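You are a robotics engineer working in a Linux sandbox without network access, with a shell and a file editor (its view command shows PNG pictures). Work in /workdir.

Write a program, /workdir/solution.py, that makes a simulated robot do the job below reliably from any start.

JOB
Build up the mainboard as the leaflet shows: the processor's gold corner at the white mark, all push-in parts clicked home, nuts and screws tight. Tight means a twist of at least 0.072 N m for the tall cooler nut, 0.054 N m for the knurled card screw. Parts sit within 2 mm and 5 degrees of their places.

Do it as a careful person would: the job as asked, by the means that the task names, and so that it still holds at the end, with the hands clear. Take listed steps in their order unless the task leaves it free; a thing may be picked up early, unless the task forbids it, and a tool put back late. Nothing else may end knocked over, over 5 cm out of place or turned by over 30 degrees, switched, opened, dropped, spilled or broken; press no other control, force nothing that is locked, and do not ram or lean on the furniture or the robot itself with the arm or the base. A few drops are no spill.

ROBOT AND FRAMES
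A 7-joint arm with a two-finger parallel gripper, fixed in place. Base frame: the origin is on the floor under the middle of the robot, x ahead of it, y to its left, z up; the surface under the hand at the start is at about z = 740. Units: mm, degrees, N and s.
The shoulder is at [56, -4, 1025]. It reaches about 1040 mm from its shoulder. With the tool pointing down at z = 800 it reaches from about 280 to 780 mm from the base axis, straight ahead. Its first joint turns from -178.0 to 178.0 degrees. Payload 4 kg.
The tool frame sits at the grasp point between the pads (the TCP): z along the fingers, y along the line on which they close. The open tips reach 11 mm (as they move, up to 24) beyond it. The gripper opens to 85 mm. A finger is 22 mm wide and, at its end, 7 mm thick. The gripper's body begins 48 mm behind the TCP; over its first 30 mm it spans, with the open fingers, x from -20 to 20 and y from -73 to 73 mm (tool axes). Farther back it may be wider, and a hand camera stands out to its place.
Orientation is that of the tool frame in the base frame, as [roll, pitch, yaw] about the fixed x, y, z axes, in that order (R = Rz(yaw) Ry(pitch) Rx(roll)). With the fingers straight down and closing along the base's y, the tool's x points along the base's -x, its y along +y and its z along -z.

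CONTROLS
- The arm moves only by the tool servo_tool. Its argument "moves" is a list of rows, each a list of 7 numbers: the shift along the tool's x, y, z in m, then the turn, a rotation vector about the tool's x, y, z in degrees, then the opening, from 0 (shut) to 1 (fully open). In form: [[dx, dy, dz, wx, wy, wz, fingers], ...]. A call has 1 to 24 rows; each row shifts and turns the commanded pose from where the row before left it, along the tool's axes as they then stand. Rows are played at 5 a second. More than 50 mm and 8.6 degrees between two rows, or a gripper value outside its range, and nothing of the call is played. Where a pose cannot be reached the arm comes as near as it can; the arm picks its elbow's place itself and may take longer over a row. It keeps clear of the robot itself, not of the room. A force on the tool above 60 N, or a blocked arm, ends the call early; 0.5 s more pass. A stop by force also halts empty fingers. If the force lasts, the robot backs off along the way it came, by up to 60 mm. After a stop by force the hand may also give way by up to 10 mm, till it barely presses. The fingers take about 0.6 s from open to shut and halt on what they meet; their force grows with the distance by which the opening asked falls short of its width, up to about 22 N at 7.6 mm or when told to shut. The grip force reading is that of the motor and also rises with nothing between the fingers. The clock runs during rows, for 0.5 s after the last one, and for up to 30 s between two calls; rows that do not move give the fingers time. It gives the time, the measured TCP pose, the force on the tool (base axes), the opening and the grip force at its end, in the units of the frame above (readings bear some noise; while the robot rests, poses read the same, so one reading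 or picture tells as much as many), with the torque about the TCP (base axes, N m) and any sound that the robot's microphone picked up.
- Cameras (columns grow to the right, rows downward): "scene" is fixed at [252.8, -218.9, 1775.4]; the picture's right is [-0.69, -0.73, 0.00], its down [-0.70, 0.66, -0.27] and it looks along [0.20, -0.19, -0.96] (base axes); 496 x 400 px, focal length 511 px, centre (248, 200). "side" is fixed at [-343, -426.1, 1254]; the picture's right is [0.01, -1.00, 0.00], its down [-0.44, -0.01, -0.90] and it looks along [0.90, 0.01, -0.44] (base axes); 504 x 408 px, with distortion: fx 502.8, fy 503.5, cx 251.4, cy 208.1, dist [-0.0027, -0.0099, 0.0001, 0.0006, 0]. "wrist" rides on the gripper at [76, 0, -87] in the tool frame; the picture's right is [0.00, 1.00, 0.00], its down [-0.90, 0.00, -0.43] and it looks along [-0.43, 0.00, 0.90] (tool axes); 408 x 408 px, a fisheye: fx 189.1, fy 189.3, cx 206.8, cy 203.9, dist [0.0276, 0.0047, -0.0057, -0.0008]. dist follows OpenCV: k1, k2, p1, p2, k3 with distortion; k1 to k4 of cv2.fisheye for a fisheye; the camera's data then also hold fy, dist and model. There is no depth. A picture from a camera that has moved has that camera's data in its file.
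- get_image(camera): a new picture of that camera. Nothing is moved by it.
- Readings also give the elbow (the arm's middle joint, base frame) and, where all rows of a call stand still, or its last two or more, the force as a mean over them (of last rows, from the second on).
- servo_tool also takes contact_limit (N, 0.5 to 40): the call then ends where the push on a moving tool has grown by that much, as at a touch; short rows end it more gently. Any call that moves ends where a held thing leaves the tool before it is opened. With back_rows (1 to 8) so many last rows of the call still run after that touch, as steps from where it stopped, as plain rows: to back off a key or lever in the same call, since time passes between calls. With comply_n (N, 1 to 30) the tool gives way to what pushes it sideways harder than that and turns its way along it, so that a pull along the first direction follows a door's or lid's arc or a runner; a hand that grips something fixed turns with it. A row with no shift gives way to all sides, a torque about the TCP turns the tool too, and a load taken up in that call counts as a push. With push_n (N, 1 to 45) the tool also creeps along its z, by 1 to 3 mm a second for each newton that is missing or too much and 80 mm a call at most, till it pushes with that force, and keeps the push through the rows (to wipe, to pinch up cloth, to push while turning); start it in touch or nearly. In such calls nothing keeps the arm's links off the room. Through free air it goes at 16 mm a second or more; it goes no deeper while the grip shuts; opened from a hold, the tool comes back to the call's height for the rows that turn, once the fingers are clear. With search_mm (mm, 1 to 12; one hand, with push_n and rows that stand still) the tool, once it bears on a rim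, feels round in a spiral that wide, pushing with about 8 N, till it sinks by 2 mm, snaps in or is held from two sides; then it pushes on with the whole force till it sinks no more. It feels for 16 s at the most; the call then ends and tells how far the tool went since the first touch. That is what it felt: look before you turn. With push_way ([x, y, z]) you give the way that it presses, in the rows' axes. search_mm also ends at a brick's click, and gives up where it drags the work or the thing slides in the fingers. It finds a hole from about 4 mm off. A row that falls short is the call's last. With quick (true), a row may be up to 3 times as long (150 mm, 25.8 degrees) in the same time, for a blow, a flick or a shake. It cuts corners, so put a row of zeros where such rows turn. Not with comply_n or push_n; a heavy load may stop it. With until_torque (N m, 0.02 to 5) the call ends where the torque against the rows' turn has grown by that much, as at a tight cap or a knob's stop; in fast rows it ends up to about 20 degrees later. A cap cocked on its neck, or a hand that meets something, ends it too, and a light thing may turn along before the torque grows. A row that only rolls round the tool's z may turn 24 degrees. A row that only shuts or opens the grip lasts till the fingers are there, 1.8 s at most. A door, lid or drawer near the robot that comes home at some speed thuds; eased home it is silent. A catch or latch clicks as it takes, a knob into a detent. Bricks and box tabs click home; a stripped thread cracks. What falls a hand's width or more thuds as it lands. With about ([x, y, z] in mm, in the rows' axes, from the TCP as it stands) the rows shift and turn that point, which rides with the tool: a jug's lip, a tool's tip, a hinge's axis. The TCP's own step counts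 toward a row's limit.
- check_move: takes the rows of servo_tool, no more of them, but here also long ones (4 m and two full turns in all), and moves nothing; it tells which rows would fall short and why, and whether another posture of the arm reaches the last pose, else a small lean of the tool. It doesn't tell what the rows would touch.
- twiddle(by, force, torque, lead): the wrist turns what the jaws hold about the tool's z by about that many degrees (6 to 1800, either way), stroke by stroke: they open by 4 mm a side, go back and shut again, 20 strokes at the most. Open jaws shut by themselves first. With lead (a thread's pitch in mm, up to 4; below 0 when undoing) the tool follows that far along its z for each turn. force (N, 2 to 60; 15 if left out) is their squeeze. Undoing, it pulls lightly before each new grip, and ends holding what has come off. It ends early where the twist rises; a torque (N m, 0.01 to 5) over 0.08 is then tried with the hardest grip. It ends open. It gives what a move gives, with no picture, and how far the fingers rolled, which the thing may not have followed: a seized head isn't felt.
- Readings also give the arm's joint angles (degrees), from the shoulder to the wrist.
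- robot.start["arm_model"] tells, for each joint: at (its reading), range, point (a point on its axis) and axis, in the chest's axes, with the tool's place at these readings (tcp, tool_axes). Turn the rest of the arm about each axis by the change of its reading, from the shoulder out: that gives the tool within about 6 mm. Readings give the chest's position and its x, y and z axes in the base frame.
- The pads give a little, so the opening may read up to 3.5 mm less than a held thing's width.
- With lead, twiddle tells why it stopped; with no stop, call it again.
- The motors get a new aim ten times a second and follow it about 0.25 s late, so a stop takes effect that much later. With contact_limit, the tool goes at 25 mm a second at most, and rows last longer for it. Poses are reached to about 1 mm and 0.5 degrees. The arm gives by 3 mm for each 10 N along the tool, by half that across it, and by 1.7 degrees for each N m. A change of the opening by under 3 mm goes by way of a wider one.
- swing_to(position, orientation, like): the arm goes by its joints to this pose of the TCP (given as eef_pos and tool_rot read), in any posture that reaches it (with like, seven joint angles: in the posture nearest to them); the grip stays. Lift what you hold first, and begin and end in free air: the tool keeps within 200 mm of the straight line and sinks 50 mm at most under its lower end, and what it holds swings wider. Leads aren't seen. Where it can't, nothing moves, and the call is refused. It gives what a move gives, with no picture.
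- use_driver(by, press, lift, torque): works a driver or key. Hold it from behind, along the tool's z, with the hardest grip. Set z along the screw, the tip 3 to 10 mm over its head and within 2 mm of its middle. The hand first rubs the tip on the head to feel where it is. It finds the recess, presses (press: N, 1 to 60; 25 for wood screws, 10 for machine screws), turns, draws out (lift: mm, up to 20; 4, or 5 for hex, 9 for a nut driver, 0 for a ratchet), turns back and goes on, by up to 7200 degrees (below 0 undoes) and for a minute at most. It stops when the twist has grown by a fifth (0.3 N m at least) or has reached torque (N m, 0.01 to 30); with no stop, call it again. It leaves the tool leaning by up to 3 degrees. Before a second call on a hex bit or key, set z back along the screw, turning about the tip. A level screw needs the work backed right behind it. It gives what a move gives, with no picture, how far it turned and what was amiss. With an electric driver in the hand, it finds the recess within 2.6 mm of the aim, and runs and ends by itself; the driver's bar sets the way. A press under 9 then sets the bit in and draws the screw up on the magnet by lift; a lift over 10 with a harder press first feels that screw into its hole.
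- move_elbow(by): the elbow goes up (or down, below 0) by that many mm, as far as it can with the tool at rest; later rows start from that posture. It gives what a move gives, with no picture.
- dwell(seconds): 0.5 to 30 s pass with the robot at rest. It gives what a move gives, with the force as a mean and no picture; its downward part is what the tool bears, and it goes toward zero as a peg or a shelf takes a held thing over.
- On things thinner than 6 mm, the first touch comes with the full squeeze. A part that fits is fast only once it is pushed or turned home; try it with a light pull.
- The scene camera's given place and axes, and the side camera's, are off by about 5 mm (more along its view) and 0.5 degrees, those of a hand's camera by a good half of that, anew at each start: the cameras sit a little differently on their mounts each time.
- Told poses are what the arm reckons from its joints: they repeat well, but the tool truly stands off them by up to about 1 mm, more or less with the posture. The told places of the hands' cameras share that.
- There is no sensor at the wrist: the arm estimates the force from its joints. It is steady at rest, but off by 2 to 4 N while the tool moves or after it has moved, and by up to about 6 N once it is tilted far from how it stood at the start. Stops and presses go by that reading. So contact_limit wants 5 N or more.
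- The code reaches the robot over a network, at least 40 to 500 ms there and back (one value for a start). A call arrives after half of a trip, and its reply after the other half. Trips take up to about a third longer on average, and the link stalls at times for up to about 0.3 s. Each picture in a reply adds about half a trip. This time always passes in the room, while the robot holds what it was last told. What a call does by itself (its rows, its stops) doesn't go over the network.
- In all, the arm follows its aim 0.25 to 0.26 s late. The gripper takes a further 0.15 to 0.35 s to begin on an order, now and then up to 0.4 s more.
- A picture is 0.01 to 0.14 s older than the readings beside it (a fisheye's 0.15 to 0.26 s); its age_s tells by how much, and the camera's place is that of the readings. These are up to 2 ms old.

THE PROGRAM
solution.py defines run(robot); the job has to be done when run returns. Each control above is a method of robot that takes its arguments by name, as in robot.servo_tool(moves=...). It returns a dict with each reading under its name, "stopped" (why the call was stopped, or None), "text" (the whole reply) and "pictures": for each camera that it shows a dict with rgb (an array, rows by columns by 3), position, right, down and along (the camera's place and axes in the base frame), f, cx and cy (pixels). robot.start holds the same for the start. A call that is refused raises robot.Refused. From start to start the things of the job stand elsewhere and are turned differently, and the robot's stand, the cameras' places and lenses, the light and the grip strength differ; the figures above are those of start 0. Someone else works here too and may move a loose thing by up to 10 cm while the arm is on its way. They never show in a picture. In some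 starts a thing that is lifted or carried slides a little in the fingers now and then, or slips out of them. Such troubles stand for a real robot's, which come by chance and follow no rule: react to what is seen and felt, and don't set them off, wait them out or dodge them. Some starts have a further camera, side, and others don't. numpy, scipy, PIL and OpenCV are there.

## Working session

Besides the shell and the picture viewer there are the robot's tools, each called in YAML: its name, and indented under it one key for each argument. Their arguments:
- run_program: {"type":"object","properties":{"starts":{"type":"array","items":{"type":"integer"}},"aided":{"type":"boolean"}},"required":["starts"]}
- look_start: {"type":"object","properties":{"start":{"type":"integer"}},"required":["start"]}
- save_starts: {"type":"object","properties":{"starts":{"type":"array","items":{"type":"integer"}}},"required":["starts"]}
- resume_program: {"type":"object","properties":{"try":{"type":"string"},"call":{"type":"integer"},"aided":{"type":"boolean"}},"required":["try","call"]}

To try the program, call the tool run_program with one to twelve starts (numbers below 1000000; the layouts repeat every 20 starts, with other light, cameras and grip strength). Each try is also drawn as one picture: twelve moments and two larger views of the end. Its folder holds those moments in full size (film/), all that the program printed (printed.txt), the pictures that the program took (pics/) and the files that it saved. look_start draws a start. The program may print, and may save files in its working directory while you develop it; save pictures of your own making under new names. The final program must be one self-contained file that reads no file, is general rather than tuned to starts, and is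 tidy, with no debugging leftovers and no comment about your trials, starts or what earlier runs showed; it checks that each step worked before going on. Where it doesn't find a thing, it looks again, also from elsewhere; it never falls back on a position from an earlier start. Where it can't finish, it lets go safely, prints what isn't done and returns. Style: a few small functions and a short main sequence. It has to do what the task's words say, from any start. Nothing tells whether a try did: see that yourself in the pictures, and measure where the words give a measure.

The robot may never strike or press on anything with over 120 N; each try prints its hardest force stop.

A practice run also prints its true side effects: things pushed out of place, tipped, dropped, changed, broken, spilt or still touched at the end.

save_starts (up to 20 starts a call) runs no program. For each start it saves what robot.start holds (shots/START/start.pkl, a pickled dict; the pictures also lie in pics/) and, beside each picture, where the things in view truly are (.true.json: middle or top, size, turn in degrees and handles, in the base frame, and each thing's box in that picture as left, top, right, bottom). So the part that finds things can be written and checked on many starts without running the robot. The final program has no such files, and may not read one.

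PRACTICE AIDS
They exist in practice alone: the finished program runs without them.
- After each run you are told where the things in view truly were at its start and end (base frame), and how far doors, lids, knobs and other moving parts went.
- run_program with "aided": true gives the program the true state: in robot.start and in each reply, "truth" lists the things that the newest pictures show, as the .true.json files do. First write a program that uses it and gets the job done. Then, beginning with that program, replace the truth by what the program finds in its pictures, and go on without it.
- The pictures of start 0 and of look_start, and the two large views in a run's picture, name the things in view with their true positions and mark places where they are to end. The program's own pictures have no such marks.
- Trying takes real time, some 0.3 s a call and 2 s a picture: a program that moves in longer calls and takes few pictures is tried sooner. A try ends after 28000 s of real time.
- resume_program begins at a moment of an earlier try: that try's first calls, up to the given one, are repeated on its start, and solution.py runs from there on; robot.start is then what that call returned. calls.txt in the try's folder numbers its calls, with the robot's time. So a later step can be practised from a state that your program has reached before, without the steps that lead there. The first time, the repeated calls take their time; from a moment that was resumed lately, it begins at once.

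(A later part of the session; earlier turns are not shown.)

```bash
cd /workdir; cat src/a_geometry.py src/b_shapes.py src/b_with_kinds.py
```

```text
"""Builds up the mainboard in the leaflet's order.

Every thing is described by a few boxes and rods. These shapes are found in the hand camera's pictures by colour,
fitted to the edges there, and used again to choose grasps that touch nothing else. Lengths are in mm, angles in
degrees, and a pose is a 4 x 4 matrix in the base frame.
"""
import itertools
import re
from dataclasses import dataclass
from functools import cached_property, lru_cache

import cv2
import numpy as np
from scipy.optimize import linear_sum_assignment
from scipy.spatial.transform import Rotation

X, Y, Z = np.eye(3)
inv, norm = np.linalg.inv, np.linalg.norm
rng = np.random.default_rng(1)


class Trouble(Exception):
    """A step did not work out."""


# ---------------------------------------------------------------- geometry

def pose(at=(0, 0, 0), turn=(0, 0, 0)):
    """A pose from a place and a rotation vector."""
    result = np.eye(4)
    result[:3, :3] = cv2.Rodrigues(np.radians(np.asarray(turn, float)))[0]
    result[:3, 3] = at
    return result


def spin(axis, angle):
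    return pose(turn=np.asarray(axis) * angle)


def turn_of(frame):
    return Rotation.from_matrix(frame[:3, :3]).as_rotvec(degrees=True)


def yaw_of(frame):
    return np.degrees(np.arctan2(frame[1, 0], frame[0, 0]))


def carry(frame, points):
    return np.asarray(points) @ frame[:3, :3].T + frame[:3, 3]


def nudged(frame, shift, turn):
    """The pose shifted, and turned about its own origin, in base axes."""
    result = pose(turn=turn) @ frame
    result[:3, 3] = frame[:3, 3] + shift
    return result


def between(start, end, count):
    """Poses along the straight way from one to the other."""
    turn = turn_of(end @ inv(start))
    return [nudged(start, (end - start)[:3, 3] * share, turn * share) for share in np.linspace(0, 1, count)]


def unit(vectors):
    return vectors / (norm(vectors, axis=-1, keepdims=True) + 1e-12)


def box(paint, x0, x1, y0, y1, z0, z1):
    return paint, False, (min(x0, x1), min(y0, y1), z0), (max(x0, x1), max(y0, y1), z1)


def slab(paint, x, y, length, width, z0, z1):
    return box(paint, x - length / 2, x + length / 2, y - width / 2, y + width / 2, z0, z1)


def rod(paint, x, y, diameter, z0, z1):
    return paint, True, *slab(paint, x, y, diameter, diameter, z0, z1)[2:]


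class Shape:
    """Boxes and upright rods, each with its paint."""

    def __init__(self, *solids, step=1.5):
        paints, rods, low, high = zip(*solids)
        self.paint = np.array([list(PAINTS).index(name) for name in paints])
        self.rod, self.low, self.high, self.step = np.array(rods), np.array(low, float), np.array(high, float), step
        self.middle, self.half = (self.low + self.high) / 2, (self.high - self.low) / 2
        self.centre = (self.low.min(0) + self.high.max(0)) / 2
        self.radius = norm(self.high.max(0) - self.centre)
        angles = np.linspace(0, 2 * np.pi, 12, endpoint=False)
        ring = [(np.cos(a), np.sin(a), z) for a in angles for z in (-1, 1)]
        cube = list(itertools.product((-1, 1), repeat=3))
        self.corners = [m + h * (ring if r else cube) for m, h, r in zip(self.middle, self.half, self.rod)]
        self.hull = np.vstack(self.corners)
        self.marks = self.centre + self.radius / 2 * np.vstack([Z, -Z] if self.rod.all() else [X, Y, Z, -Z])

    def depth(self, points):
        """How deep each point lies in each solid; below zero it is outside."""
        offset = points[:, None] - self.middle
        gap = self.half - abs(offset)
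        radial = self.half[:, 0] - np.hypot(offset[..., 0], offset[..., 1])
        return np.minimum(gap[..., 2], np.where(self.rod, radial, gap[..., :2].min(-1)))

    def cast(self, eye, rays):
        """For each ray from the eye, the distance to the first solid and that solid's number."""
        rays = np.where(abs(rays) < 1e-7, 1e-7, rays).astype(np.float32)
        near, far = [], []
        for k in range(3):
            a, b = (np.outer(1 / rays[:, k], (side[:, k] - eye[k]).astype(np.float32)) for side in (self.low, self.high))
            near.append(np.minimum(a, b))
            far.append(np.maximum(a, b))
        enter, leave = np.maximum(near[0], near[1]), np.minimum(far[0], far[1])
        if self.rod.any():
            offset, flat = self.middle[self.rod, :2] - eye[:2], (rays[:, :2] ** 2).sum(1)[:, None]
            along = rays[:, :2] @ offset.T / flat
            chord = along ** 2 - ((offset ** 2).sum(1) - self.half[self.rod, 0] ** 2) / flat
            chord = np.sign(chord) * np.sqrt(abs(chord))
            enter[:, self.rod], leave[:, self.rod] = along - chord, along + chord
        enter, leave = np.maximum(enter, near[2]), np.minimum(leave, far[2])
        enter[(enter > leave) | (enter < 0)] = np.inf
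        return enter.min(1), enter.argmin(1)

    def spaced(self, half):
        count = max(1, round(2 * half / self.step))
        return ((np.arange(count) + 0.5) / count * 2 - 1) * half

    @lru_cache
    def rims(self):
        """Rows of point, tangent and solid's number along all edges that are not buried."""
        rows = []
        for n, (middle, half) in enumerate(zip(self.middle, self.half)):
            if self.rod[n]:
                for a, z in itertools.product(self.spaced(np.pi * half[0]) / half[0], (-1, 1)):
                    rows.append([*(middle + half * (np.cos(a), np.sin(a), z)), -np.sin(a), np.cos(a), 0, n])
                continue
            for k, a, b in itertools.product(range(3), (-1, 1), (-1, 1)):
                corner, tangent = middle + half * np.roll((0, a, b), k), np.eye(3)[k]
                rows += [[*(corner + s * tangent), *tangent, n] for s in self.spaced(half[k]) if half[k] > 0.7]
        rows = np.array(rows)
        return rows[self.depth(rows[:, :3]).max(1) < 0.01]

    def edges(self, eye):
        """The rims, and the rods' outlines as seen from the eye."""
        rows = [self.rims()]
        for n in np.flatnonzero(self.rod & (self.half[:, 2] > 0.7)):
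            offset, radius = eye - self.middle[n], self.half[n, 0]
            opening = np.arccos(min(1, radius / (norm(offset[:2]) + 1e-9)))
            for a in np.arctan2(offset[1], offset[0]) + np.array([-opening, opening]):
                rows.append([[*(self.middle[n] + (radius * np.cos(a), radius * np.sin(a), z)), *Z, n]
                             for z in self.spaced(self.half[n, 2])])
        return np.vstack(rows)

    @lru_cache
    def skin(self):
        """Points spread evenly over the open surface, their normals, their paints and the surface's area."""
        faces = self.half.prod(1, keepdims=True) / self.half * 8
        face = rng.choice(faces.size, 3000, p=faces.ravel() / faces.sum())
        solid, axis = face // 3, np.eye(3)[face % 3]
        normal = axis * rng.choice((-1, 1), (len(face), 1))
        spot = rng.uniform(-1, 1, normal.shape) * (1 - axis) + normal
        mantle = self.rod[solid] & (axis[:, 2] == 0)
        spot[mantle, :2] = normal[mantle, :2] = unit(spot[mantle, :2])
        points = self.middle[solid] + spot * self.half[solid]
        bare = self.depth(points + 0.02 * normal).max(1) < 0
        bare &= ~self.rod[solid] | (norm(spot[:, :2], axis=1) < 1.001)
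        return points[bare], normal[bare], self.paint[solid][bare], faces.sum() * bare.mean()


@dataclass(eq=False)
class Thing:
    """A shape somewhere; its pose is None while its place is not known.

    The state of a part is 'home' (untouched on the tray or rack), 'loose', 'lost' (it may have fallen) or 'seated'.
    `views` are the pictures that its pose was taken from, `mark` tells how well it suits them, and `missed` holds the
    grasps that failed to lift it."""
    name: str
    shape: Shape
    pose: np.ndarray = None
    kind: object = None
    state: str = ''
    views: list = ()
    mark: float = 0
    missed: tuple = ()

    def centre(self):
        return carry(self.pose, self.shape.centre)

    def at(self, frame):
        return Thing(self.name, self.shape, frame, self.kind)


class Obstacles:
    """The solids of some things, rods taken for boxes."""

    def __init__(self, things):
        self.middle = np.vstack([carry(thing.pose, thing.shape.middle) for thing in things])
        self.half = np.vstack([thing.shape.half for thing in things])
        self.owner = np.repeat(things, [len(thing.shape.half) for thing in things])
        self.axes = np.vstack([np.tile(thing.pose[:3, :3].T, (len(thing.shape.half), 1, 1)) for thing in things])

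    def gaps(self, thing, way=np.zeros(3), enough=25.0):
        """How far a thing stays from each solid while it moves along `way`; below zero they overlap."""
        turn, sweep, half = self.axes @ thing.pose[:3, :3], self.axes @ way / 2, thing.shape.half
        offset = self.axes @ (carry(thing.pose, thing.shape.middle) + way / 2 - self.middle[:, None]).transpose(0, 2, 1)
        apart = (abs(offset) - (self.half + abs(sweep))[..., None] - abs(turn) @ half.T).max(1)
        n, m = np.nonzero(apart < enough)
        sides = np.concatenate([turn.transpose(0, 2, 1), sweep[:, None]], 1)[n]
        crossed = [np.cross(sides, axis) for axis in np.eye(3)] + [np.cross(sides[:, :3], sides[:, 3:])]
        axes = unit(np.concatenate([sides, *crossed], 1))
        spans = abs(axes) @ self.half[n, :, None] + abs(axes @ turn[n]) @ half[m, :, None] + abs(axes @ sweep[n, :, None])
        beyond = np.where(norm(axes, axis=2) > 0.99, (abs(axes @ offset[n, :, m, None]) - spans)[..., 0], -np.inf)
        apart[n, m] = np.maximum(apart[n, m], beyond.max(1))
        return np.minimum(apart.min(1), enough)

    def room(self, thing, way=np.zeros(3), enough=25.0):
        return self.gaps(thing, way, enough).min()


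def cast(things, eye, rays):
    """For each ray the distance to what it meets first, and that solid's paint (-1 for nothing)."""
    distance, paint = np.full(len(rays), np.inf), np.full(len(rays), -1)
    for thing in things:
        offset = thing.centre() - eye
        aimed = np.flatnonzero(offset @ offset - np.maximum(rays @ offset, 0) ** 2 < thing.shape.radius ** 2)
        for near in np.array_split(aimed, len(aimed) * len(thing.shape.rod) // 100000 + 1) if len(aimed) else ():
            reach, solid = thing.shape.cast(carry(inv(thing.pose), eye), rays[near] @ thing.pose[:3, :3])
            first = reach < distance[near]
            distance[near[first]], paint[near[first]] = reach[first], thing.shape.paint[solid[first]]
    return distance, paint


# ---------------------------------------------------------------- what the things look like

# Each paint under white light: in shadow, as it mostly looks, at its brightest, and its scatter.
PAINTS = {
    'any': ((0, 0, 0), (110, 105, 95), (330, 330, 330), 30),
    'print': ((0, 0, 0), (110, 108, 108), (300, 300, 300), 6),
    'wood': ((70, 55, 39), (140, 113, 81), (190, 156, 114), 4),
    'white': ((60, 58, 52), (180, 180, 177), (270, 270, 270), 4),
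    'metal': ((55, 55, 53), (170, 172, 178), (290, 290, 295), 5),
    'chrome': ((25, 28, 22), (85, 72, 55), (170, 170, 175), 11),
    'fins': ((35, 28, 22), (96, 95, 95), (200, 208, 220), 5),
    'black': ((0, 0, 0), (37, 36, 36), (85, 85, 88), 4),
    'gloss': ((8, 5, 2), (48, 42, 37), (100, 97, 95), 6),
    'board': ((8, 16, 11), (53, 80, 63), (85, 120, 97), 4),
    'green': ((18, 40, 24), (49, 98, 66), (82, 140, 102), 5),
    'blue': ((4, 12, 35), (42, 62, 112), (95, 125, 195), 7),
    'red': ((60, 10, 8), (140, 51, 50), (190, 90, 88), 6),
    'gold': ((80, 60, 15), (172, 137, 55), (245, 250, 185), 11),
    'brass': ((45, 22, 0), (98, 71, 24), (200, 168, 95), 7),
    'cream': ((45, 43, 32), (118, 114, 96), (195, 195, 180), 6),
}
PCB = 10.6
SOCKET, STUDS, SCREW_HOLES = (52, 28), ((-4, 28), (108, 28)), ((-115.5, 138), (-54.7, 138))


def corners(paint, x, y, length, width, arms, wall, z0, z1):
    """Four angle pieces round a seat."""
    solids = []
    for a, b in itertools.product((-1, 1), repeat=2):
        u, v = x + a * length / 2, y + b * width / 2
        solids += [box(paint, u, u + a * wall, v + b * wall, v - b * arms[1], z0, z1),
                   box(paint, u, u - a * arms[0], v, v + b * wall, z0, z1)]
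    return solids


def slot(paint, x, y, length, width, gap, z0, z1):
    """Two walls with a gap that runs along the longer side."""
    if length > width:
        return [box(paint, x - length / 2, x + length / 2, y + s * gap / 2, y + s * width / 2, z0, z1) for s in (-1, 1)]
    return [box(paint, x + s * gap / 2, x + s * length / 2, y - width / 2, y + width / 2, z0, z1) for s in (-1, 1)]


FLOOR = Shape(slab('print', 0, 0, 6000, 6000, -10, 0), step=1000)
LEAFLET = Shape(box('print', -210, 210, 0, 2, 0, 300), box('print', -214, 214, 2, 130, -4, 300), step=6)
BOARD = Shape(
    slab('board', 0, 0, 244, 244, 9, PCB), slab('print', 0, 0, 234, 234, 3, 9),
    box('metal', -137.2, 137.2, -133.5, 149.2, 0, 3),
    box('print', -133, -126, 131, 145, 3, 77), box('print', -41, -34, 131, 145, 3, 77),
    box('metal', -133, -34, 129.5, 147, 77, 83.5), *[rod('black', x, y, 4, 83.5, 83.6) for x, y in SCREW_HOLES],
    box('print', -5.5, 8, 104, 123.5, PCB, 37), box('blue', 14.5, 44, 104, 123.5, PCB, 22.5),
    box('print', 51, 65, 104, 123.5, PCB, 24.5), box('print', 70.5, 92.5, 104, 123.5, PCB, 38.5),
    box('print', 100, 114, 104, 123.5, PCB, 44),
    slab('black', -108.6, 67.5, 7.5, 26, PCB, 21.6), slab('black', -47.8, 37.5, 7.5, 90, PCB, 21.6),
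    slab('white', -88.4, 37.4, 8.5, 85, PCB, 21.6), slab('white', -68.1, 37.4, 8.5, 85, PCB, 21.6),
    slab('black', -92, -21, 16, 14, PCB, 12), slab('black', -76, -62, 26.5, 26.5, PCB, 12.6),
    *corners('white', -76, -62, 35.6, 35.6, (7, 7), 2.6, PCB, 17),
    slab('black', *SOCKET, 38, 38, PCB, 15), slab('gold', *SOCKET, 32.5, 32.5, 15, 15.2),
    *corners('black', *SOCKET, 38.2, 38.2, (8, 8), 3, PCB, 18),
    box('print', 19.5, 36, -5, 11.5, PCB, PCB + 0.05),
    slab('black', 52, 80, 68, 12, PCB, 12.6), *corners('white', 52, 80, 70.6, 14.6, (11, 7.3), 2.6, PCB, 16),
    *[rod('gold', x, y, 9.4, PCB, 22) for x, y in STUDS], *[rod('metal', x, y, 4, 22, 34) for x, y in STUDS],
    *[slab('black', 45, y, 140, 7.4, PCB, 17) for y in (-32, -52, -72)],
    *[slab('blue', 45, y, 128, 7.4, PCB, 18.5) for y in (-42, -62, -82)],
    *[slab('white', x, y, 6, 7.4, PCB, 25) for y in (-42, -62, -82) for x in (-22, 112)],
    rod('black', -98, -104, 15, PCB, 15), rod('metal', -98, -104, 6, 15, 15.2),
    slab('black', -109.5, -104, 2.5, 16, PCB, 18), slab('black', -86.5, -104, 2.5, 16, PCB, 18),
    rod('white', -48, -104, 17.7, PCB, 17.5), slab('cream', 66, -111, 52, 9, PCB, 25),
    slab('red', -8, -112, 14, 5, PCB, 18), slab('red', 12, -112, 14, 5, PCB, 18),
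    *[rod('any', x, y, 6, PCB, 17.7) for x, y in [(16 + 13 * n, 64) for n in range(7)] + [
        (-14, 70), (-14, 58), (-20, -8), (-30, -20), (112, -6), (-114, -34), (-114, -46)]],
    step=3)
TRAY = Shape(slab('white', 0, 0, 160, 135, 0, 13.5), slab('white', 45, 37.5, 26, 26, 13.5, 21), rod('white', -35, 45, 12, 13.5, 21),
             *[rod('black', x, 3.5, 4, 13.5, 13.6) for x in (-55, -10)],
             *[rod('black', x, -40.5, 10.5, 13.5, 13.6) for x in (-55, -10)], step=3)
RACK_BASE = slab('white', 0, 0, 160, 96, 0, 8), *[slab('white', x, y, 29, 10, 8, 15) for x in (-55, 55) for y in (-32, 0, 32)]
RACK = Shape(*RACK_BASE, step=3)
FULL_RACK = Shape(*RACK_BASE, *[slab('green', 0, y, 133, 1.4, 11, 38) for y in (-32, 0, 32)],
                  *[slab('black', 0, y, 120, 3.6, 19, 32) for y in (-32, 0, 32)], step=3)
POSTS = ((-20, 59.7), (-20, -13), (30, 59.7), (30, -73))
STAND = Shape(slab('white', 0, 0, 104, 184, 0, 8), *[slab('white', x, y, 12.2, 8, 8, 20) for x, y in POSTS],
              *[slab('white', x + s * 3.6, y, 5, 8, 20, 31.5) for x, y in POSTS for s in (-1, 1)], step=2)

PROCESSOR = Shape(slab('green', 0, 0, 37.5, 37.5, 0, 1.6), slab('metal', 0, 0, 30, 30, 1.6, 4.8),
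                  slab('gold', -12, -12, 6, 6, 4.8, 4.9))
CELL = Shape(rod('metal', 0, 0, 20, 0, 3.2), step=1)
BEEPER = Shape(rod('gloss', 0, 0, 12, 0, 14.4), rod('black', 0, 0, 12, 14.4, 14.5), rod('metal', 0, 0, 2.5, 14.5, 14.7), step=1)
REGULATOR_SINK = Shape(slab('blue', 0, 0, 70, 14, 0, 22))
CHIPSET_SINK = Shape(slab('brass', 0, 0, 35, 35, 0, 16.5))
MEMORY = Shape(slab('green', 0, 0, 133, 1.4, 3, 30), slab('gold', 0, 0, 133, 1.4, 0, 3),
               *[slab('black', x, 0, 11, 3.6, 11, 24) for x in np.linspace(-54.6, 54.6, 8)],
               box('white', 22, 58, -2, -1.8, 13, 23))
PROCESSOR_SINK = Shape(slab('fins', 0, 0, 76, 52, 0, 30), slab('metal', 0, 0, 132, 15.4, 3, 4.8),
                       *[rod('black', x, 0, 5, 4.8, 4.9) for x in (-56, 56)],
                       *corners('black', 0, 0, 50.8, 50.8, (9, 9), 2.1, 30, 34))
NUT = Shape(rod('metal', 0, 0, 15.7, 37.8, 37.9), rod('chrome', 0, 0, 15.7, 26, 37.8), rod('chrome', 0, 0, 10, 0, 26), step=1)
FAN = Shape(slab('black', 0, 0, 49.4, 49.4, 0, 14), rod('white', 0, 0, 15.2, 14, 14.1),
            *[rod('metal', x, y, 6, 14, 15) for x in (-20, 20) for y in (-20, 20)])
SCREW = Shape(rod('gloss', 0, 0, 12.8, 10, 22), rod('gloss', 0, 0, 8.3, 7, 10), rod('gloss', 0, 0, 3.3, 0, 7), step=1)
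BRACKET = (box('chrome', 0, 1, -3, 15, 9.5, 73.5), box('metal', 1, 19.3, -3, 15, 72.5, 73.5),
           rod('wood', 11, 6, 5.8, 73.5, 73.55))
NETWORK_CARD = Shape(box('green', -87.5, 0, -0.8, 0.8, 10, 64.5), box('gold', -69, -49, -0.8, 0.8, 0, 5.2),
                     box('green', -69, -49, -0.8, 0.8, 5.2, 10), *BRACKET, box('metal', -20, 0, 0.8, 13, 29.3, 45.4),
                     box('black', -44, -34, 0.8, 6.5, 28, 47.5), box('black', -66, -50, 0.8, 2, 28, 44.7), step=2)
GRAPHICS_CARD = Shape(box('red', -147.5, 0, -0.8, 0.8, 10, 64.5), box('gold', -131.5, -46.5, -0.8, 0.8, 0, 5.2),
                      box('red', -131.5, -46.5, -0.8, 0.8, 5.2, 10), *BRACKET,
                      box('black', -147.5, -82, 0.8, 12, 23, 61), box('blue', -14, 0, 0.8, 11.5, 24.7, 54), step=2)

CAMERA = np.array([76, 0, -87])
PADS = Shape(*[box('black', -10.8, 10.8, s * 42.6, s * 49.7, -26.4, 10.8) for s in (-1, 1)], step=1)


def tip(width):
    """How far the finger tips reach beyond the TCP at an opening."""
    return np.sqrt(57.5 ** 2 - (width / 2 - 5.7) ** 2) - 33


@lru_cache
def hand(width):
    """The gripper at an opening, with its camera and the wrist."""
    end, half = tip(width), width / 2
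    solids = [box('black', -38, 38, -42, 42, -138, -78), box('black', -20, 20, -42, 42, -78, -64),
              box('black', 55, 100, -22, 22, -135, -88),
              box('white', -48, 100, -48, 48, -185, -135), box('white', -52, 52, -52, 52, -350, -185)]
    for s in (-1, 1):
        solids += [box('black', -11, 11, s * half, s * (half + 7.5), end - 37.5, end),
                   box('black', -8, 8, s * (half + 7.5), s * (half + 14), end - 38, end - 9),
                   box('black', -14, 14, s * (half + 1), s * (half + 32), end - 58, end - 38),
                   box('black', -20, 20, s * (half / 2 + 2), s * (half + 14), -64, end - 52),
                   box('black', -14, 14, s * half, s * (63 + half / 4), -96, end - 58)]
    return Shape(*solids)


# ---------------------------------------------------------------- how the things are held, and where they go

@dataclass(eq=False)
class Grasp:
    """The tool's pose in the part's frame, the width between the pads, and how much less it is liked than the best."""
    tool: np.ndarray
    width: float
    cost: float

    def like(self, other):
        return norm((self.tool - other.tool)[:3, 3]) < 12 and abs(self.tool[:3, 1] @ other.tool[:3, 1]) > 0.9


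def pinches(top, width, bites, yaws=(0,), tilts=(0, 12, 24, 36, 48), side=(0, 0, 0), cost=0, shifts=(0,), centring=1):
    """Grasps whose pads reach `bites` deep past the point `top` or beside it, from above or from a side."""
    grasps = []
    for yaw, tilt, camera, bite, shift in itertools.product(yaws, {*tilts, *np.negative(tilts)}, (0, 180), bites, shifts):
        angle = np.radians(tilt)
        tips = pose((centring * 11 * np.cos(angle) * np.clip(tilt / 45, -1, 1), 0, bite - 11 * abs(np.sin(angle))), tilt * Y)
        tool = pose(top, side) @ spin(Z, yaw) @ pose(shift * X, 180 * Y) @ tips @ pose(-tip(width) * Z, camera * Z)
        grasps.append(Grasp(tool, width, cost + abs(tilt) / 20 + bites.index(bite) * 0.7 + abs(shift) / 12))
    return grasps


def across(x, y0, y1, z0, z1, bites, cost=0, shifts=(0,), rolls=(0,)):
    """Grasps of a lying card by two edges or by something on it, from either face and also aslant."""
    grasps = []
    for (y, side), roll in itertools.product(((y1, -90), (y0, 90)), {*rolls, *np.negative(rolls)}):
        span, rise = (z1 - z0) * np.cos(np.radians(roll)), (z1 - z0) * abs(np.sin(np.radians(roll)))
        top = carry(pose((x, y, (z0 + z1) / 2), (side + roll) * X), -rise / 2 * Z)
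        grasps += pinches(top, span, bites, (0,), (0, 20, 40, 60), (side + roll) * X, cost + abs(roll) / 3, shifts)
    return grasps


def lying(z, width):
    """Grasps of a lying rod that move it as it lies."""
    return pinches((0, width / 2, z), width, (width - 1.5, width - 3.5), (90,), (0, 15, 30), ON_FACE, 1)


def edgewise(reach, thickness, bites):
    """Grasps of a flat part by its two faces, from any of four sides."""
    return [Grasp(spin(Z, yaw) @ grasp.tool, thickness, grasp.cost) for yaw in range(0, 360, 90)
            for grasp in pinches((reach, 0, thickness / 2), thickness, bites, (90,), (0, 25), (0, 90, 0), 2)]


def any_side(shape):
    """Grasps of a block whichever side is up; those over an edge serve to tip it onto the next side."""
    grasps = []
    for turn in CUBE_TURNS:
        frame, (length, width, height) = pose(shape.middle[0]) @ turn, abs(turn[:3, :3].T @ shape.half[0]) * 2
        bite = min(min(length, height) * 1.41 - 12.5, 14)
        if width < 78 and bite > 0:
            grasps.append(Grasp(frame @ pose((length / 2, 0, height / 2), 225 * Y) @ pose((bite - tip(width)) * Z), width, 4))
        if width < 78 and turn[2, 2] < 0.5:
            grasps += [Grasp(frame @ grasp.tool, width, grasp.cost + 3)
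                       for grasp in pinches((0, 0, height / 2), width, (np.clip(height - 4, 3, 12),), tilts=(0, 20))]
    return grasps


@dataclass
class Kind:
    """What is known about one kind of thing.

    seats: its places on the board, as x, y, z, yaw. repeat: the turn after which it looks the same. depths: the heights
    over its seat at which it is still clear of it, and at which it has surely entered. stances: how it may lie, the usual
    way first; a thin part is never put down in the last of them. homes: its places on the tray or rack. click: the push that latches it. middle: the x at which a finger
    presses on it. twist: the torque that makes it tight."""
    name: str
    shape: Shape
    grasps: list = ()
    seats: list = ()
    repeat: float = 360
    depths: tuple = (0, 0)
    stances: tuple = ((0, 0, 0),)
    homes: tuple = ('', ())
    click: float = 0
    middle: float = 0
    twist: float = 0

    def __post_init__(self):
        """Grasps that put the part right in front of the camera are liked less."""
        self.thin = 0.5 < self.shape.half[0].min() < 2
        crowding = [max(self.shape.depth(carry(grasp.tool, [CAMERA])).max() + 45, 0) for grasp in self.grasps]
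        self.grasps = [Grasp(grasp.tool, grasp.width, grasp.cost + close / 6) for grasp, close in zip(self.grasps, crowding)]


CUBE_TURNS = [pose(turn=turn) for turn in Rotation.create_group('O').as_rotvec(degrees=True)]
ROUND, QUARTERS = tuple(np.arange(0, 180, 22.5)), (0, 90)
SIDES = (0, 0, 0), (90, 0, 0), (-90, 0, 0), (180, 0, 0), (0, -90, 0), (0, 90, 0)
UPRIGHT, ON_BACK, ON_FACE, ON_HEAD, ON_END = SIDES[:5]
SLANTS, STEEP = (0, 12, 24), (0, 15, 30, 45, 60)
BRACKET_GRASPS = across(6, -3, 15, 9.5, 73.5, (14, 8), 4) + pinches((10, 6, 73.5), 18, (6,), cost=8)
FURNITURE = [Kind('tray', TRAY), Kind('rack', FULL_RACK, repeat=180), Kind('stand', STAND)]
PARTS = [
    Kind('processor', PROCESSOR,
         pinches((0, 0, 4.8), 30, (2.8,), QUARTERS, (0,)) + pinches((0, 0, 1.6), 37.5, (4,), QUARTERS, (0,), cost=3)
         + pinches((0, 0, 0), 37.5, (4.4, 3), QUARTERS, (0,), ON_HEAD) + edgewise(18.75, 4.8, (10,)),
         [(*SOCKET, 16.2, 0)], 360, (2, 1.2), (UPRIGHT, ON_HEAD, ON_BACK), ('tray', [(45, 37.5, 21)])),
    Kind('beeper', BEEPER,
         pinches((0, 0, 14.5), 12, (7, 5), ROUND) + pinches((0, 0, 14.5), 12, (14,), ROUND, (45,), centring=-0.28) + lying(7, 12)
         + pinches((0, 0, 0), 12, (14,), ROUND, (45,), ON_HEAD, centring=-0.28) + pinches((0, 0, 0), 12, (7,), ROUND, (0,), ON_HEAD),
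         [(-48, -104, 12.6, 0)], 22.5, (5, 3), (UPRIGHT, ON_BACK, ON_HEAD), click=10),
    Kind('coin cell', CELL,
         pinches((0, 0, 3.2), 20, (3.8, 2.9), ROUND, (0,)) + pinches((0, 0, 0), 20, (3.8, 2.9), ROUND, (0,), ON_HEAD) + edgewise(10, 3.2, (5,)),
         [(-98, -104, 15.2, 0)], 22.5, (3, 1.5), (UPRIGHT, ON_HEAD, ON_BACK), ('tray', [(-35, 45, 21)]), click=10),
    Kind('regulator sink', REGULATOR_SINK, pinches((0, 0, 22), 14, (13, 9), shifts=(0, -18, 18)) + any_side(REGULATOR_SINK),
         [(52, 80, 12.8, 0)], 180, (3.5, 2), SIDES[:4], click=12),
    Kind('chipset sink', CHIPSET_SINK,
         pinches((0, 0, 16.5), 35, (11, 7), QUARTERS, (0, 12, 24, 36, 48, 60), shifts=(0, -12, 12)) + any_side(CHIPSET_SINK),
         [(-76, -62, 13.2, 0)], 180, (4, 2.2), SIDES, click=12),
    Kind('memory card', MEMORY, pinches((0, 0, 30), 3.6, (14, 11), shifts=(0, -31, 31)) + across(0, -0.7, 0.7, 0, 30, (2.2,), 3),
         [(45, y, 12, 0) for y in (-42, -62, -82)], 360, (13, 5.3), (ON_BACK, ON_FACE, UPRIGHT),
         ('rack', [(0, y, 8) for y in (-32, 0, 32)]), click=24),
    Kind('processor sink', PROCESSOR_SINK, pinches((0, 0, 30), 52, (18, 12)) + any_side(PROCESSOR_SINK),
         [(*SOCKET, 21.2, 0)], 180, (10, 4), SIDES[:4]),
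    Kind('nut', NUT,
         pinches((0, 0, 37.9), 15.7, (8.5, 6), ROUND) + pinches((0, 0, 37.9), 15.7, (18,), ROUND, (45,), centring=-0.1) + lying(31, 15.7)
         + pinches((0, 0, 0), 10, (10,), ROUND, (0, 45), ON_HEAD, 1),
         [(x, y, 26, 0) for x, y in STUDS], 22.5, (8, 6.5), (UPRIGHT, ON_BACK, ON_HEAD),
         ('tray', [(x, -40.5, 4) for x in (-55, -10)]), twist=0.072),
    Kind('fan', FAN, pinches((0, 0, 14), 50, (9, 6), QUARTERS) + any_side(FAN),
         [(*SOCKET, 51.2, 0)], 90, (4, 2), SIDES, click=12),
    Kind('network card', NETWORK_CARD,
         pinches((-55, 0, 64.5), 1.6, (12, 8), tilts=STEEP, shifts=(0, -20, 15, 30)) + BRACKET_GRASPS
         + pinches((-87.5, 0, 45), 1.6, (12,), side=ON_END, cost=4) + across(-34, -0.8, 0.8, 10, 64.5, (6, 2.8), 0, (0, 20, -48), SLANTS)
         + across(-59, -0.8, 0.8, 0, 64.5, (6, 3), 1, rolls=SLANTS) + across(-13, 0.8, 13, 29.3, 45.4, (10,), 1),
         [(-108.6, 126.5, 11.5, 90)], 360, (10, 6), ((90, -2.3, 0), (-88.6, -16, 0), UPRIGHT), click=24, middle=-59),
    Kind('graphics card', GRAPHICS_CARD,
         pinches((-68, 0, 64.5), 1.6, (12, 8), tilts=STEEP, shifts=(0, 23, 43)) + BRACKET_GRASPS
         + pinches((-95, 5.6, 64.5), 12.8, (16, 10), tilts=STEEP, cost=0.5, shifts=(0, -20, -40))
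         + across(-75, -0.8, 0.8, 0, 64.5, (6, 3), 0, (0, 18, -22, -45), SLANTS)
         + across(-33, -0.8, 0.8, 10, 64.5, (6, 3), 3, (0, 18, -110), SLANTS) + across(-95, 0.8, 12, 23, 61, (9,), 0, (0, -20, -40)),
         [(-47.8, 126.5, 11.5, 90)], 360, (10, 6), ((90, -1.3, 0), (-90, -1.8, 0), UPRIGHT), click=24, middle=-89),
    Kind('screw', SCREW,
         pinches((0, 0, 22), 12.8, (10, 7), ROUND) + pinches((0, 0, 22), 12.8, (17.5,), ROUND, (45,), centring=-0.24) + lying(16, 12.8)
         + pinches((0, 0, 22), 12.8, (10,), ROUND, (3,), cost=2)
         + pinches((0, 0, 10), 12.8, (11,), ROUND, (45,), ON_HEAD, centring=0.3) + pinches((0, 0, 10), 12.8, (9,), ROUND, (0,), ON_HEAD),
         [(x, y, 78, 0) for x, y in SCREW_HOLES], 22.5, (7, 6), (UPRIGHT, ON_BACK, ON_HEAD),
         ('tray', [(x, 3.5, 6.5) for x in (-55, -10)]), twist=0.054)]
PART = {kind.name: kind for kind in PARTS}
```

```bash
cd /workdir; cat src/c_vision.py src/d_arm.py
```

```text
# ---------------------------------------------------------------- pictures

ODDS_STEPS = 10


@lru_cache
def paint_odds():
    """For each colour code and paint, the log odds that this paint shows that colour, against just anything."""
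    colours, table = np.indices((64, 64, 64), np.float32).reshape(3, -1).T * 4 + 2, []
    for dark, usual, bright, scatter in PAINTS.values():
        offset, density = colours - np.float32(usual), 0
        for way in np.float32([dark, bright]) - np.float32(usual):
            along = np.maximum(offset @ way / (way @ way), 0)
            aside = ((offset - along[:, None] * way) ** 2).sum(1) / scatter ** 2
            density = np.maximum(density, 1 / (1 + 1.5 * along ** 2) ** 3 / (1 + aside / 4) ** 3 * (along > 0))
        table.append((density + 1e-12) / density.sum())
    table[0] = (2 * table[0] + table[1] + np.mean(table, axis=0)) / 4
    table[1] = np.max(table[3:], axis=0)
    return np.log(0.1 + 0.9 * np.array(table).T / table[0][:, None]).astype(np.float32)


def colour_code(colours):
    return (colours.clip(0, 255).astype(np.int32) // 4) @ np.int32([4096, 64, 1])


def sample(image, pixels):
    pixels = pixels.astype(np.float32)
    return cv2.remap(image, pixels[..., 0], pixels[..., 1], cv2.INTER_CUBIC, borderMode=cv2.BORDER_REPLICATE).astype(np.float32)


class Lens:
    """The hand camera's fisheye lens, and the rows of its picture that the gripper's body leaves free."""

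    def __init__(self, picture):
        self.focal, self.middle = (picture['f'], picture['fy']), (picture['cx'], picture['cy'])
        self.size = picture['rgb'].shape[1], round(0.77 * picture['rgb'].shape[0])
        angles = np.linspace(0.01, 1.2, 100)
        radii = angles * np.polyval([*picture['dist'][::-1], 1], angles ** 2)
        self.scale = np.polyfit(np.cos(angles), radii / np.sin(angles), 4).tolist()
        pixels = np.indices(self.size).T.reshape(-1, 2)
        self.free = ((pixels > 3) & (pixels < np.subtract(self.size, 4))).all(1) & (norm(pixels - self.middle, axis=1) < self.size[0] / 2)
        flat = (pixels[self.free] - self.middle) / self.focal
        angle = np.interp(norm(flat, axis=1), radii, angles)
        self.rays = np.c_[unit(flat) * np.sin(angle)[:, None], np.cos(angle)]

    def pixels(self, x, y, z):
        """The column and the row that show a point in the camera's frame."""
        distance = np.sqrt(x * x + y * y + z * z)
        cosine, scale = z / distance, self.scale[0]
        for factor in self.scale[1:]:
            scale = scale * cosine + factor
        scale = scale / (distance * (z > 0) + 1e-3)
        return x * scale * self.focal[0] + self.middle[0], y * scale * self.focal[1] + self.middle[1]

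    def index(self, column, row):
        column, row = ((value + 0.5).clip(0, size - 1).astype(np.int32) for value, size in zip((column, row), self.size))
        return row * self.size[0] + column


class View:
    """A picture of the hand camera, with the camera's pose and the hand as it then stood."""

    def __init__(self, picture, hand, lens, mount, gain):
        self.rgb, self.hand, self.lens, self.told = picture['rgb'][:lens.size[1]].copy(), hand, lens, pose(picture['position'])
        left, _, right = np.linalg.svd(np.array([picture['right'], picture['down'], picture['along']]).T)
        self.told[:3, :3] = left @ right
        self.correct(mount, gain)

    def correct(self, mount, gain):
        """Applies what is known about the camera's true place and about the light."""
        self.pose, self.layers, self.scene = self.told @ mount, {}, None
        self.eye, self.image = self.pose[:3, 3], np.uint8((self.rgb * np.float32(gain)).round().clip(0, 255))
        self.image[self.rgb.min(2) > 235] = 240
        self.code = colour_code(self.image).ravel()

    def local(self, points):
        return np.moveaxis((points - self.eye) @ self.pose[:3, :3], -1, 0)

    def project(self, points):
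        return np.stack(self.lens.pixels(*self.local(points)), -1)

    def index(self, points):
        return self.lens.index(*self.lens.pixels(*self.local(points)))

    def shows(self, point):
        return self.lens.free[self.index(point)] and self.index(point) not in self.layer(self.hand)[0]

    def layer(self, thing):
        """The pixels that a thing covers, with their distances and paints."""
        key = thing.shape, thing.pose.tobytes()
        if key not in self.layers:
            distance, paint = cast([thing], self.eye, self.lens.rays @ self.pose[:3, :3].T)
            met = paint >= 0
            self.layers[key] = np.int32(np.flatnonzero(self.lens.free)[met]), np.float16(distance[met].clip(0, 1e4)), np.int8(paint[met])
        return self.layers[key]

    def render(self, things):
        """For each pixel the distance and the paint that these things would give; what the hand hides is at distance 0."""
        scene = [(thing.shape, thing.pose.tobytes()) for thing in things]
        if scene != self.scene:
            self.scene, self.depth, self.paint = scene, self.lens.free * np.float32(1e4), np.zeros(len(self.code), np.int8)
            self.depth[self.layer(self.hand)[0]] = 0
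            for where, distance, paints in map(self.layer, things):
                first = distance < self.depth[where]
                self.depth[where[first]], self.paint[where[first]] = distance[first], paints[first]
        return self.depth, self.paint

    def meets(self, thing, others, rays):
        """For each ray the distance to what it meets first and its paint."""
        (depth, paint), (distance, own), where = self.render(others), cast([thing], self.eye, rays), self.index(self.eye + rays)
        front = distance < np.where(thing.shape is PADS, 1e4, depth[where] + distance / 100)
        return np.where(front, distance, depth[where]), np.where(front, own, paint[where])

    def evidence(self, paints, things):
        """For each pixel the distance to these things, and how much better each paint would account for its colour.

        Blurred rims count neither way."""
        depth, paint = self.render(things)
        square, near = paint.reshape(self.rgb.shape[:2]).astype(np.uint8), np.ones((3, 3), np.uint8)
        rim = (cv2.dilate(square, near) != cv2.erode(square, near)).ravel()
        odds = paint_odds()[self.code[:, None], paints] - paint_odds()[self.code, paint][:, None]
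        odds[rim] = np.minimum(odds[rim], 0) + 0.2 * np.maximum(odds[rim], 0)
        beside = cv2.dilate(odds.reshape(*square.shape, -1), near).reshape(odds.shape)
        return depth, np.int8(ODDS_STEPS * np.maximum(odds, np.clip(beside - 2, -1.5, 0)).clip(-12, 12))


def white_balance(views, things):
    """The gains that give the table its usual colour."""
    wood = np.vstack([view.rgb.reshape(-1, 3)[view.render(things)[1] == list(PAINTS).index('wood')] for view in views])
    return PAINTS['wood'][1] / np.median(wood, axis=0)


# ---------------------------------------------------------------- finding shapes by colour

class Finder:
    """Rates poses of a shape by how much better the views are explained with it than without."""

    def __init__(self, shape, views, others):
        self.shape, self.paints = shape, np.unique(shape.paint)
        self.views = [(view, *view.evidence(self.paints, others)) for view in views]

    def rate(self, poses, count=600):
        """For each pose the gain in log odds times the area that shows it, and the area that it covers."""
        points, normals, paints, area = self.shape.skin()
        points, normals = np.float32(np.c_[points, np.ones(len(points))][:count].T), np.float32(normals[:count].T)
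        paints, heights = np.int32(self.paints.searchsorted(paints[:count])), (points[:3] * normals).sum(0)
        gain, cover, sight = np.zeros(len(poses)), np.zeros(len(poses)), np.full(len(poses), 400.0 ** -2)
        centres = poses[:, :3, :3] @ self.shape.centre + poses[:, :3, 3]
        for view, depth, odds in self.views:
            squares = ((centres - view.eye) ** 2).sum(1)
            near = view.lens.free[view.index(centres)] | (squares < 9 * self.shape.radius ** 2)
            local = np.float32(inv(view.pose)[:3] @ poses[near])
            x, y, z = (local[:, k] @ points for k in range(3))
            facing = -np.einsum('ni,nij->nj', local[:, :, 3], local[:, :, :3]) @ normals - heights
            distance, where = np.sqrt(x * x + y * y + z * z), view.lens.index(*view.lens.pixels(x, y, z))
            behind = depth.take(where)
            weight = np.maximum(facing, 0) / (distance * distance * distance) * (distance < behind + 4)
            gain[near] += (weight * odds.take(where * len(self.paints) + paints)).mean(1) * area
            cover[near] += weight.mean(1) * area
            sight[near] += (behind > 0).mean(1) / squares[near]
        return gain / sight / ODDS_STEPS, cover / sight

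    def guesses(self, spots, stances, rise=0, count=6000):
        """Poses in any of the stances and any yaw, mostly at spots where the shape's first paint is unexplained."""
        votes, seen = np.zeros(len(spots)), np.zeros(len(spots))
        for view, depth, odds in self.views:
            where = view.index(spots)
            shown = norm(spots - view.eye, axis=1) < depth[where] + 10
            votes += shown * odds[where, self.paints.searchsorted(self.shape.paint[0])] / ODDS_STEPS
            seen += shown
        chance = np.clip(votes / (seen + 0.5), 0, 1) ** 2 + 1e-6
        cells = np.unique(spots[:, :2] // (2 * self.shape.radius) @ (1000, 1), return_inverse=True)[1]
        chance /= np.bincount(cells, chance)[cells] + 0.02 * np.bincount(cells)[cells]
        poses = np.array(stances)[rng.integers(len(stances), size=count)]
        poses[:, :3, :3] = Rotation.from_euler('z', rng.uniform(0, 2 * np.pi, (count, 1))).as_matrix() @ poses[:, :3, :3]
        anchors = self.shape.middle[0] + self.shape.half[0] * rng.uniform(-0.8, 0.8, (count, 3))
        places = spots[rng.choice(len(spots), count, p=chance / chance.sum())] - np.einsum('nij,nj->ni', poses[:, :3, :3], anchors)
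        poses[:, :2, 3] = places[:, :2]
        poses[:, 2, 3] += (places - poses[:, :3, 3])[:, 2].clip(0, rise)
        return poses

    def distinct(self, poses, count, crowd):
        """The first poses, leaving out those that are much like an earlier one or lie where a crowd of them does."""
        marks = (poses[:, :3, :3] @ self.shape.marks.T + poses[:, :3, 3:]).reshape(len(poses), -1)
        centres, near = (poses[:, :3, :3] @ self.shape.centre + poses[:, :3, 3])[:, :2], np.zeros(len(poses))
        left, kept = np.arange(len(poses)), []
        while len(left) and len(kept) < count:
            kept.append(left[0])
            near[left] += norm(centres[left] - centres[left[0]], axis=1) < self.shape.radius + 3
            alike = abs(marks[left] - marks[left[0]]).max(1) < 3 + self.shape.radius / 6
            left = left[~alike & (near[left] < crowd)]
        return poses[kept]

    def shaken(self, poses, freedom, count=24):
        """For each pose itself and some random variants; one that is free to tilt also moves along its own axes."""
        moves = rng.normal(size=(len(poses), count, 2, 3)) * freedom.reshape(2, 3) * (rng.random((len(poses), count, 2, 3)) < 0.4)
        moves[:, 0] = 0
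        if freedom[3]:
            moves[:, ::2] = moves[:, ::2] @ poses[:, None, :3, :3].transpose(0, 1, 3, 2)
        pivots = self.shape.middle[0] + self.shape.half[0] * rng.integers(-1, 2, (len(poses), count, 3))
        tried = np.repeat(poses[:, None], count, 1)
        turns = Rotation.from_rotvec(moves[:, :, 1].reshape(-1, 3), degrees=True).as_matrix().reshape(-1, count, 3, 3)
        tried[..., :3, :3] = turns @ tried[..., :3, :3]
        tried[..., :3, 3] += moves[:, :, 0] + np.einsum('nkij,nkj->nki', (poses[:, None] - tried)[..., :3, :3], pivots)
        return tried

    def improved(self, poses, freedom, share):
        """For each pose the best of its variants, which lie closer and are rated finer as `share` goes from 0 to 1."""
        tried = self.shaken(poses, np.array(freedom) * 0.12 ** share)
        gains = self.rate(tried.reshape(-1, 4, 4), int(100 + 400 * share ** 2))[0].reshape(len(poses), -1)
        return tried[np.arange(len(poses)), gains.argmax(1)][np.argsort(-gains.max(1))]

    def climb(self, poses, freedom, rounds=10, keep=4):
        """Improves the best of many poses, keeping ever fewer; the best come first."""
        poses = poses[np.argsort(-self.rate(poses, 100)[0])]
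        for share in np.linspace(0, 1, rounds):
            count = round(60 * (keep / 60) ** share)
            poses = self.improved(self.distinct(poses, count, count * self.shape.radius / 200), freedom, share)
        return poses


# ---------------------------------------------------------------- fitting shapes to edges

@dataclass
class Edges:
    """Points on a thing's edges in one view, with the edges that the picture shows across each of them."""
    points: np.ndarray
    solid: np.ndarray
    slope: np.ndarray
    offsets: np.ndarray
    strength: np.ndarray

    def match(self, moved, blur):
        """What is left to the likeliest edge after a move in pixels, and how much that counts."""
        left = self.offsets - moved[:, None]
        weight = self.strength / (1 + (left / blur) ** 2) ** 2
        best = np.arange(len(left)), weight.argmax(1)
        return left[best], weight[best]

    def slopes(self, about):
        """Pixels across the edge for each mm of shift and each degree of turn about a point."""
        return np.c_[self.slope, np.radians(np.cross(self.points - about, self.slope))]


def find_edges(view, thing, others, reach):
    """Searches the picture across the thing's visible edges, up to `reach` pixels either way."""
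    rows = thing.shape.edges(carry(inv(thing.pose), view.eye))
    points, solid = carry(thing.pose, rows[:, :3]), rows[:, 6].astype(int)
    rays, distance = unit(points - view.eye), norm(points - view.eye, axis=1)
    sideways = np.cross(rays, rows[:, 3:6] @ thing.pose[:3, :3].T)
    seen = view.lens.free[view.index(points)] & (norm(sideways, axis=1) > 0.25)
    seen[seen] = view.meets(thing, others, rays[seen])[0] > distance[seen] - 0.4
    points, solid, rays, sideways, distance = (a[seen] for a in (points, solid, rays, unit(sideways), distance))
    (near, before), (far, after) = (view.meets(thing, others, unit(rays + s * sideways / view.lens.focal[0])) for s in (-0.8, 0.8))
    seen = (before != after) | (abs(near - far) > 0.04 * distance)
    points, solid, rays, sideways, paints = (a[seen] for a in (points, solid, rays, sideways, np.c_[before, after]))
    pixels = view.project(points)
    motion = np.stack([view.project(points + 0.01 * axis) - pixels for axis in np.eye(3)], 2) / 0.01
    along = unit(np.einsum('nij,nj->ni', motion, np.cross(sideways, rays)))
    across = along[:, ::-1] * (1, -1)
    across *= np.sign(np.einsum('ni,nij,nj->n', across, motion, sideways))[:, None]
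    steps = np.arange(-reach - 1.5, reach + 1.6, 0.5)
    lines = pixels[:, None] + steps[:, None] * across[:, None]
    colours = np.zeros((*lines.shape[:2], 3), np.float32)
    if len(lines):
        colours = sum(sample(view.image, lines + s * along[:, None]) for s in (-1, 0, 1)) / 3
    rise = norm(colours[:, 3:-1] - colours[:, 1:-3], axis=2)
    left, top, right = rise[:, :-2], rise[:, 1:-1], rise[:, 2:]
    offsets = steps[3:-3] + 0.25 * (left - right) / np.minimum(left - 2 * top + right, -1e-6)
    fits = [0.3 + 0.7 / (1 + 0.6 * np.exp(-paint_odds()[colour_code(side), paint[:, None]]))
            for side, paint in zip((colours[:, :-6], colours[:, 6:]), paints.T)]
    strength = ((top >= left) & (top > right)) * top ** 2 / (top ** 2 + 10 ** 2) * fits[0] * fits[1]
    return Edges(points, solid, np.einsum('ni,nij->nj', across, motion), offsets, strength)


def solve(edges, slopes, stiffness, drift, reach):
    """The change of some unknowns that best brings the edges onto those of the picture, against a spring."""
    change, every = np.zeros(len(drift)), np.vstack(slopes)
    for blur in np.geomspace(max(reach * 0.7, 0.7), 0.7, 10):
        left, weight = (np.concatenate(a) for a in zip(*(e.match(s @ change, blur) for e, s in zip(edges, slopes))))
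        weighted = every.T * weight / blur ** 2
        change += np.linalg.solve(weighted @ every + stiffness, weighted @ left - stiffness @ (drift + change))
    return change, weight


def agreement(thing, views, others):
    """How well the thing's edges, as it lies, match those in the views: from 0 to 1."""
    weights = np.concatenate([find_edges(view, thing, others, 1.5).match(np.zeros(1), 0.7)[1] for view in views])
    return weights.sum() / (len(weights) + 5)


def fit(thing, views, others, slack, reaches=(5, 2.5, 1.5), axes=np.eye(3)):
    """Moves the thing onto its edges in the views and tells how well they agree, from 0 to 1.

    `slack` is how far it is expected to be off: along and about the given axes."""
    both = np.kron(np.eye(2), axes)
    stiffness, drift = both @ np.diag(1 / np.square(slack)) @ both.T, np.zeros(6)
    for reach in reaches:
        edges, centre = [find_edges(view, thing, others, reach) for view in views], thing.centre()
        if sum(len(e.points) for e in edges) < 10:
            return 0.0
        change, weight = solve(edges, [e.slopes(centre) for e in edges], stiffness, drift, reach)
        thing.pose = pose(centre + change[:3], change[3:]) @ pose(-centre) @ thing.pose
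        drift += change
    return weight.mean()


# ---------------------------------------------------------------- the arm

UPPER_ARM, FOREARM, WRIST = 420.8, 314.3, 309.5
OPEN, EMPTY = 85, 0.7


def pointing_down(yaw):
    """The tool straight down, with the camera on the side that `yaw` points to."""
    return spin(Z, yaw + 180) @ spin(Y, 180)


class Arm:
    """Keeps the pose that the arm was last told and what it last read."""

    def __init__(self, robot):
        self.robot, self.opening, self.latched = robot, OPEN, False
        self.shoulder = np.add(robot.start['chest position'], robot.start['arm_model']['point'][0] * (X + Y))
        self.read(robot.start)
        self.aim = self.tcp

    def read(self, reply):
        self.reply, self.width, self.force = reply, reply['grip_width'], np.array(reply['ft_force'])
        self.tcp = pose(reply['eef_pos'])
        self.tcp[:3, :3] = Rotation.from_euler('xyz', reply['tool_rot'], degrees=True).as_matrix()
        for sound in re.findall('snap|pop', ' '.join(re.findall('heard:.*', reply['text']))):
            self.latched = sound == 'snap'
        if 'left the tool' in str(reply.get('stopped')):
            raise Trouble('the part slipped out of the hand')

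    def posture(self, tool):
        """The joint angles for a tool pose with the elbow up, and how awkward they are: infinite out of reach."""
        wrist = tool[:3, 3] - WRIST * tool[:3, 2] - self.shoulder
        reach = norm(wrist)
        if not 290 < reach < UPPER_ARM + FOREARM - 4 or wrist[2] < 0 and norm(wrist[:2]) < 300:
            return None, np.inf
        elbow = np.arccos((reach ** 2 - UPPER_ARM ** 2 - FOREARM ** 2) / (2 * UPPER_ARM * FOREARM))
        lean = np.arccos(wrist[2] / reach) - np.arcsin(FOREARM * np.sin(elbow) / reach)
        swing, lean, elbow = np.degrees([np.arctan2(wrist[1], wrist[0]), lean, elbow])
        rest = (spin(Z, swing) @ spin(Y, lean + elbow))[:3, :3].T @ tool[:3, :3] * (-1, -1, 1)
        roll, bend, twist = np.degrees([np.arctan2(rest[1, 2], rest[0, 2]), np.arccos(rest[2, 2].clip(-1, 1)),
                                        np.arctan2(rest[2, 1], -rest[2, 0])])
        if abs(roll) > 125:
            roll, bend, twist = roll - 180 * np.sign(roll), -bend, twist - 180 * np.sign(twist)
        if abs(bend) > 110 or abs(twist) > 160:
            return None, np.inf
        strain = max(abs(twist) - 100, 0) / 30 + max(25 - abs(bend), 0) / 10 + max(abs(bend) - 95, 0) / 10 + max(reach - 715, 0) / 14
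        return np.array([swing, lean, 0, elbow, -roll, bend, -twist]), strain

    def eased(self, tool, limit):
        """The pose, leant outward by up to `limit` degrees where the arm is at full stretch, and how awkward it is."""
        if norm(tool[:3, 3] - WRIST * tool[:3, 2] - self.shoulder) < 718:
            return tool, self.posture(tool)[1]
        axis = unit(np.cross(tool[:3, 3] - self.shoulder, Z))
        leant = [nudged(tool, 0, axis * angle) for angle in range(limit + 1)]
        costs = [self.posture(option)[1] + angle for angle, option in enumerate(leant)]
        return leant[np.argmin(costs)], min(costs)

    def tool_at(self, angles):
        tool = pose(self.shoulder)
        for roll, bend, length in zip(angles[0:6:2] * (1, -1, -1), angles[1:6:2], (UPPER_ARM, FOREARM, WRIST)):
            tool = tool @ spin(Z, roll) @ spin(Y, bend) @ pose(length * Z)
        return tool @ spin(Z, 180 - angles[6])

    def play(self, rows, **options):
        for first in range(0, len(rows), 24):
            self.read(self.robot.servo_tool(moves=rows[first:first + 24], **options))
            if self.reply['stopped']:
                break

    def glide(self, *targets, step=45, **options):
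        """Straight moves through the targets; tells whether the last was reached."""
        rows = []
        for target in targets:
            shift, turn = target[:3, 3] - self.aim[:3, 3], turn_of(inv(self.aim) @ target)
            count = int(max(norm(shift) / step, norm(turn) / 8)) + 1
            for n in range(count):
                axes = (self.aim @ pose(turn=turn * n / count))[:3, :3]
                rows.append([*map(float, shift @ axes / count / 1000), *map(float, turn / count), float(self.opening / OPEN)])
            self.aim = target
        self.play(rows, **options)
        arrived = not self.reply['stopped'] and norm((self.tcp - self.aim)[:3, 3]) < 6
        if not arrived:
            self.aim = self.tcp
        return arrived

    def swing(self, target):
        """A move by the joints, in short stages, which also sets the elbow up again; tells whether it went through."""
        now, goal = self.reply['joint angles'], self.posture(target)[0]
        stages = np.linspace(now, goal, int(abs(goal - now)[:6].max() / 45) + 2)[1:]
        for angles, tool in zip(stages, [*map(self.tool_at, stages[:-1]), target]):
            turn = Rotation.from_matrix(tool[:3, :3]).as_euler('xyz', degrees=True)
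            try:
                self.read(self.robot.swing_to(position=tool[:3, 3].tolist(), orientation=turn.tolist(), like=angles.tolist()))
                self.aim = tool
            except self.robot.Refused:
                self.glide(tool)
            if self.reply['stopped']:
                return False
        return True

    def grip(self, opening):
        self.opening = min(max(opening, 0), OPEN)
        self.play([[0, 0, 0, 0, 0, 0, float(self.opening / OPEN)]] * 3)

    def settle(self):
        self.read(self.robot.dwell(seconds=0.5))
        self.aim = self.tcp

    def correct(self):
        """Takes out what the arm still lacks of its aim."""
        target = self.aim
        self.settle()
        if norm((self.tcp - target)[:3, 3]) > 0.5:
            self.glide(target)

    def push(self, force, **options):
        down = (-Z @ self.tcp[:3, :3]).tolist()
        self.play([[0, 0, 0, 0, 0, 0, float(self.opening / OPEN)]] * 6, push_n=force, push_way=down, **options)
        self.aim = self.tcp

    def ease(self, idle):
        """Gives way till the force is back at what it read in free air."""
        self.settle()
        axes = self.tcp[:3, :3]
        if norm(self.force - idle) > 3:
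            self.glide(pose(axes @ ((self.force - idle) @ axes * (0.15, 0.15, 0.3))) @ self.aim)

    def hand(self):
        return Thing('hand', hand(round(self.width)), self.tcp)

    def within_reach(self, tool):
        """The pose itself, or else one leant outward or shifted toward or away from the robot that the arm reaches with ease."""
        outward = unit((tool[:3, 3] - WRIST * tool[:3, 2] - self.shoulder) * (X + Y))
        best, least = tool, 60 * self.posture(tool)[1]
        for shift, lean in itertools.product(sorted(range(-400, 200, 10), key=abs), (0, 2, 4, 7)):
            if abs(shift) + lean < least:
                option = nudged(tool, outward * shift, np.cross(outward, Z) * lean)
                cost = 60 * self.posture(option)[1] + abs(shift) + lean
                if cost < least:
                    best, least = option, cost
        return best
```

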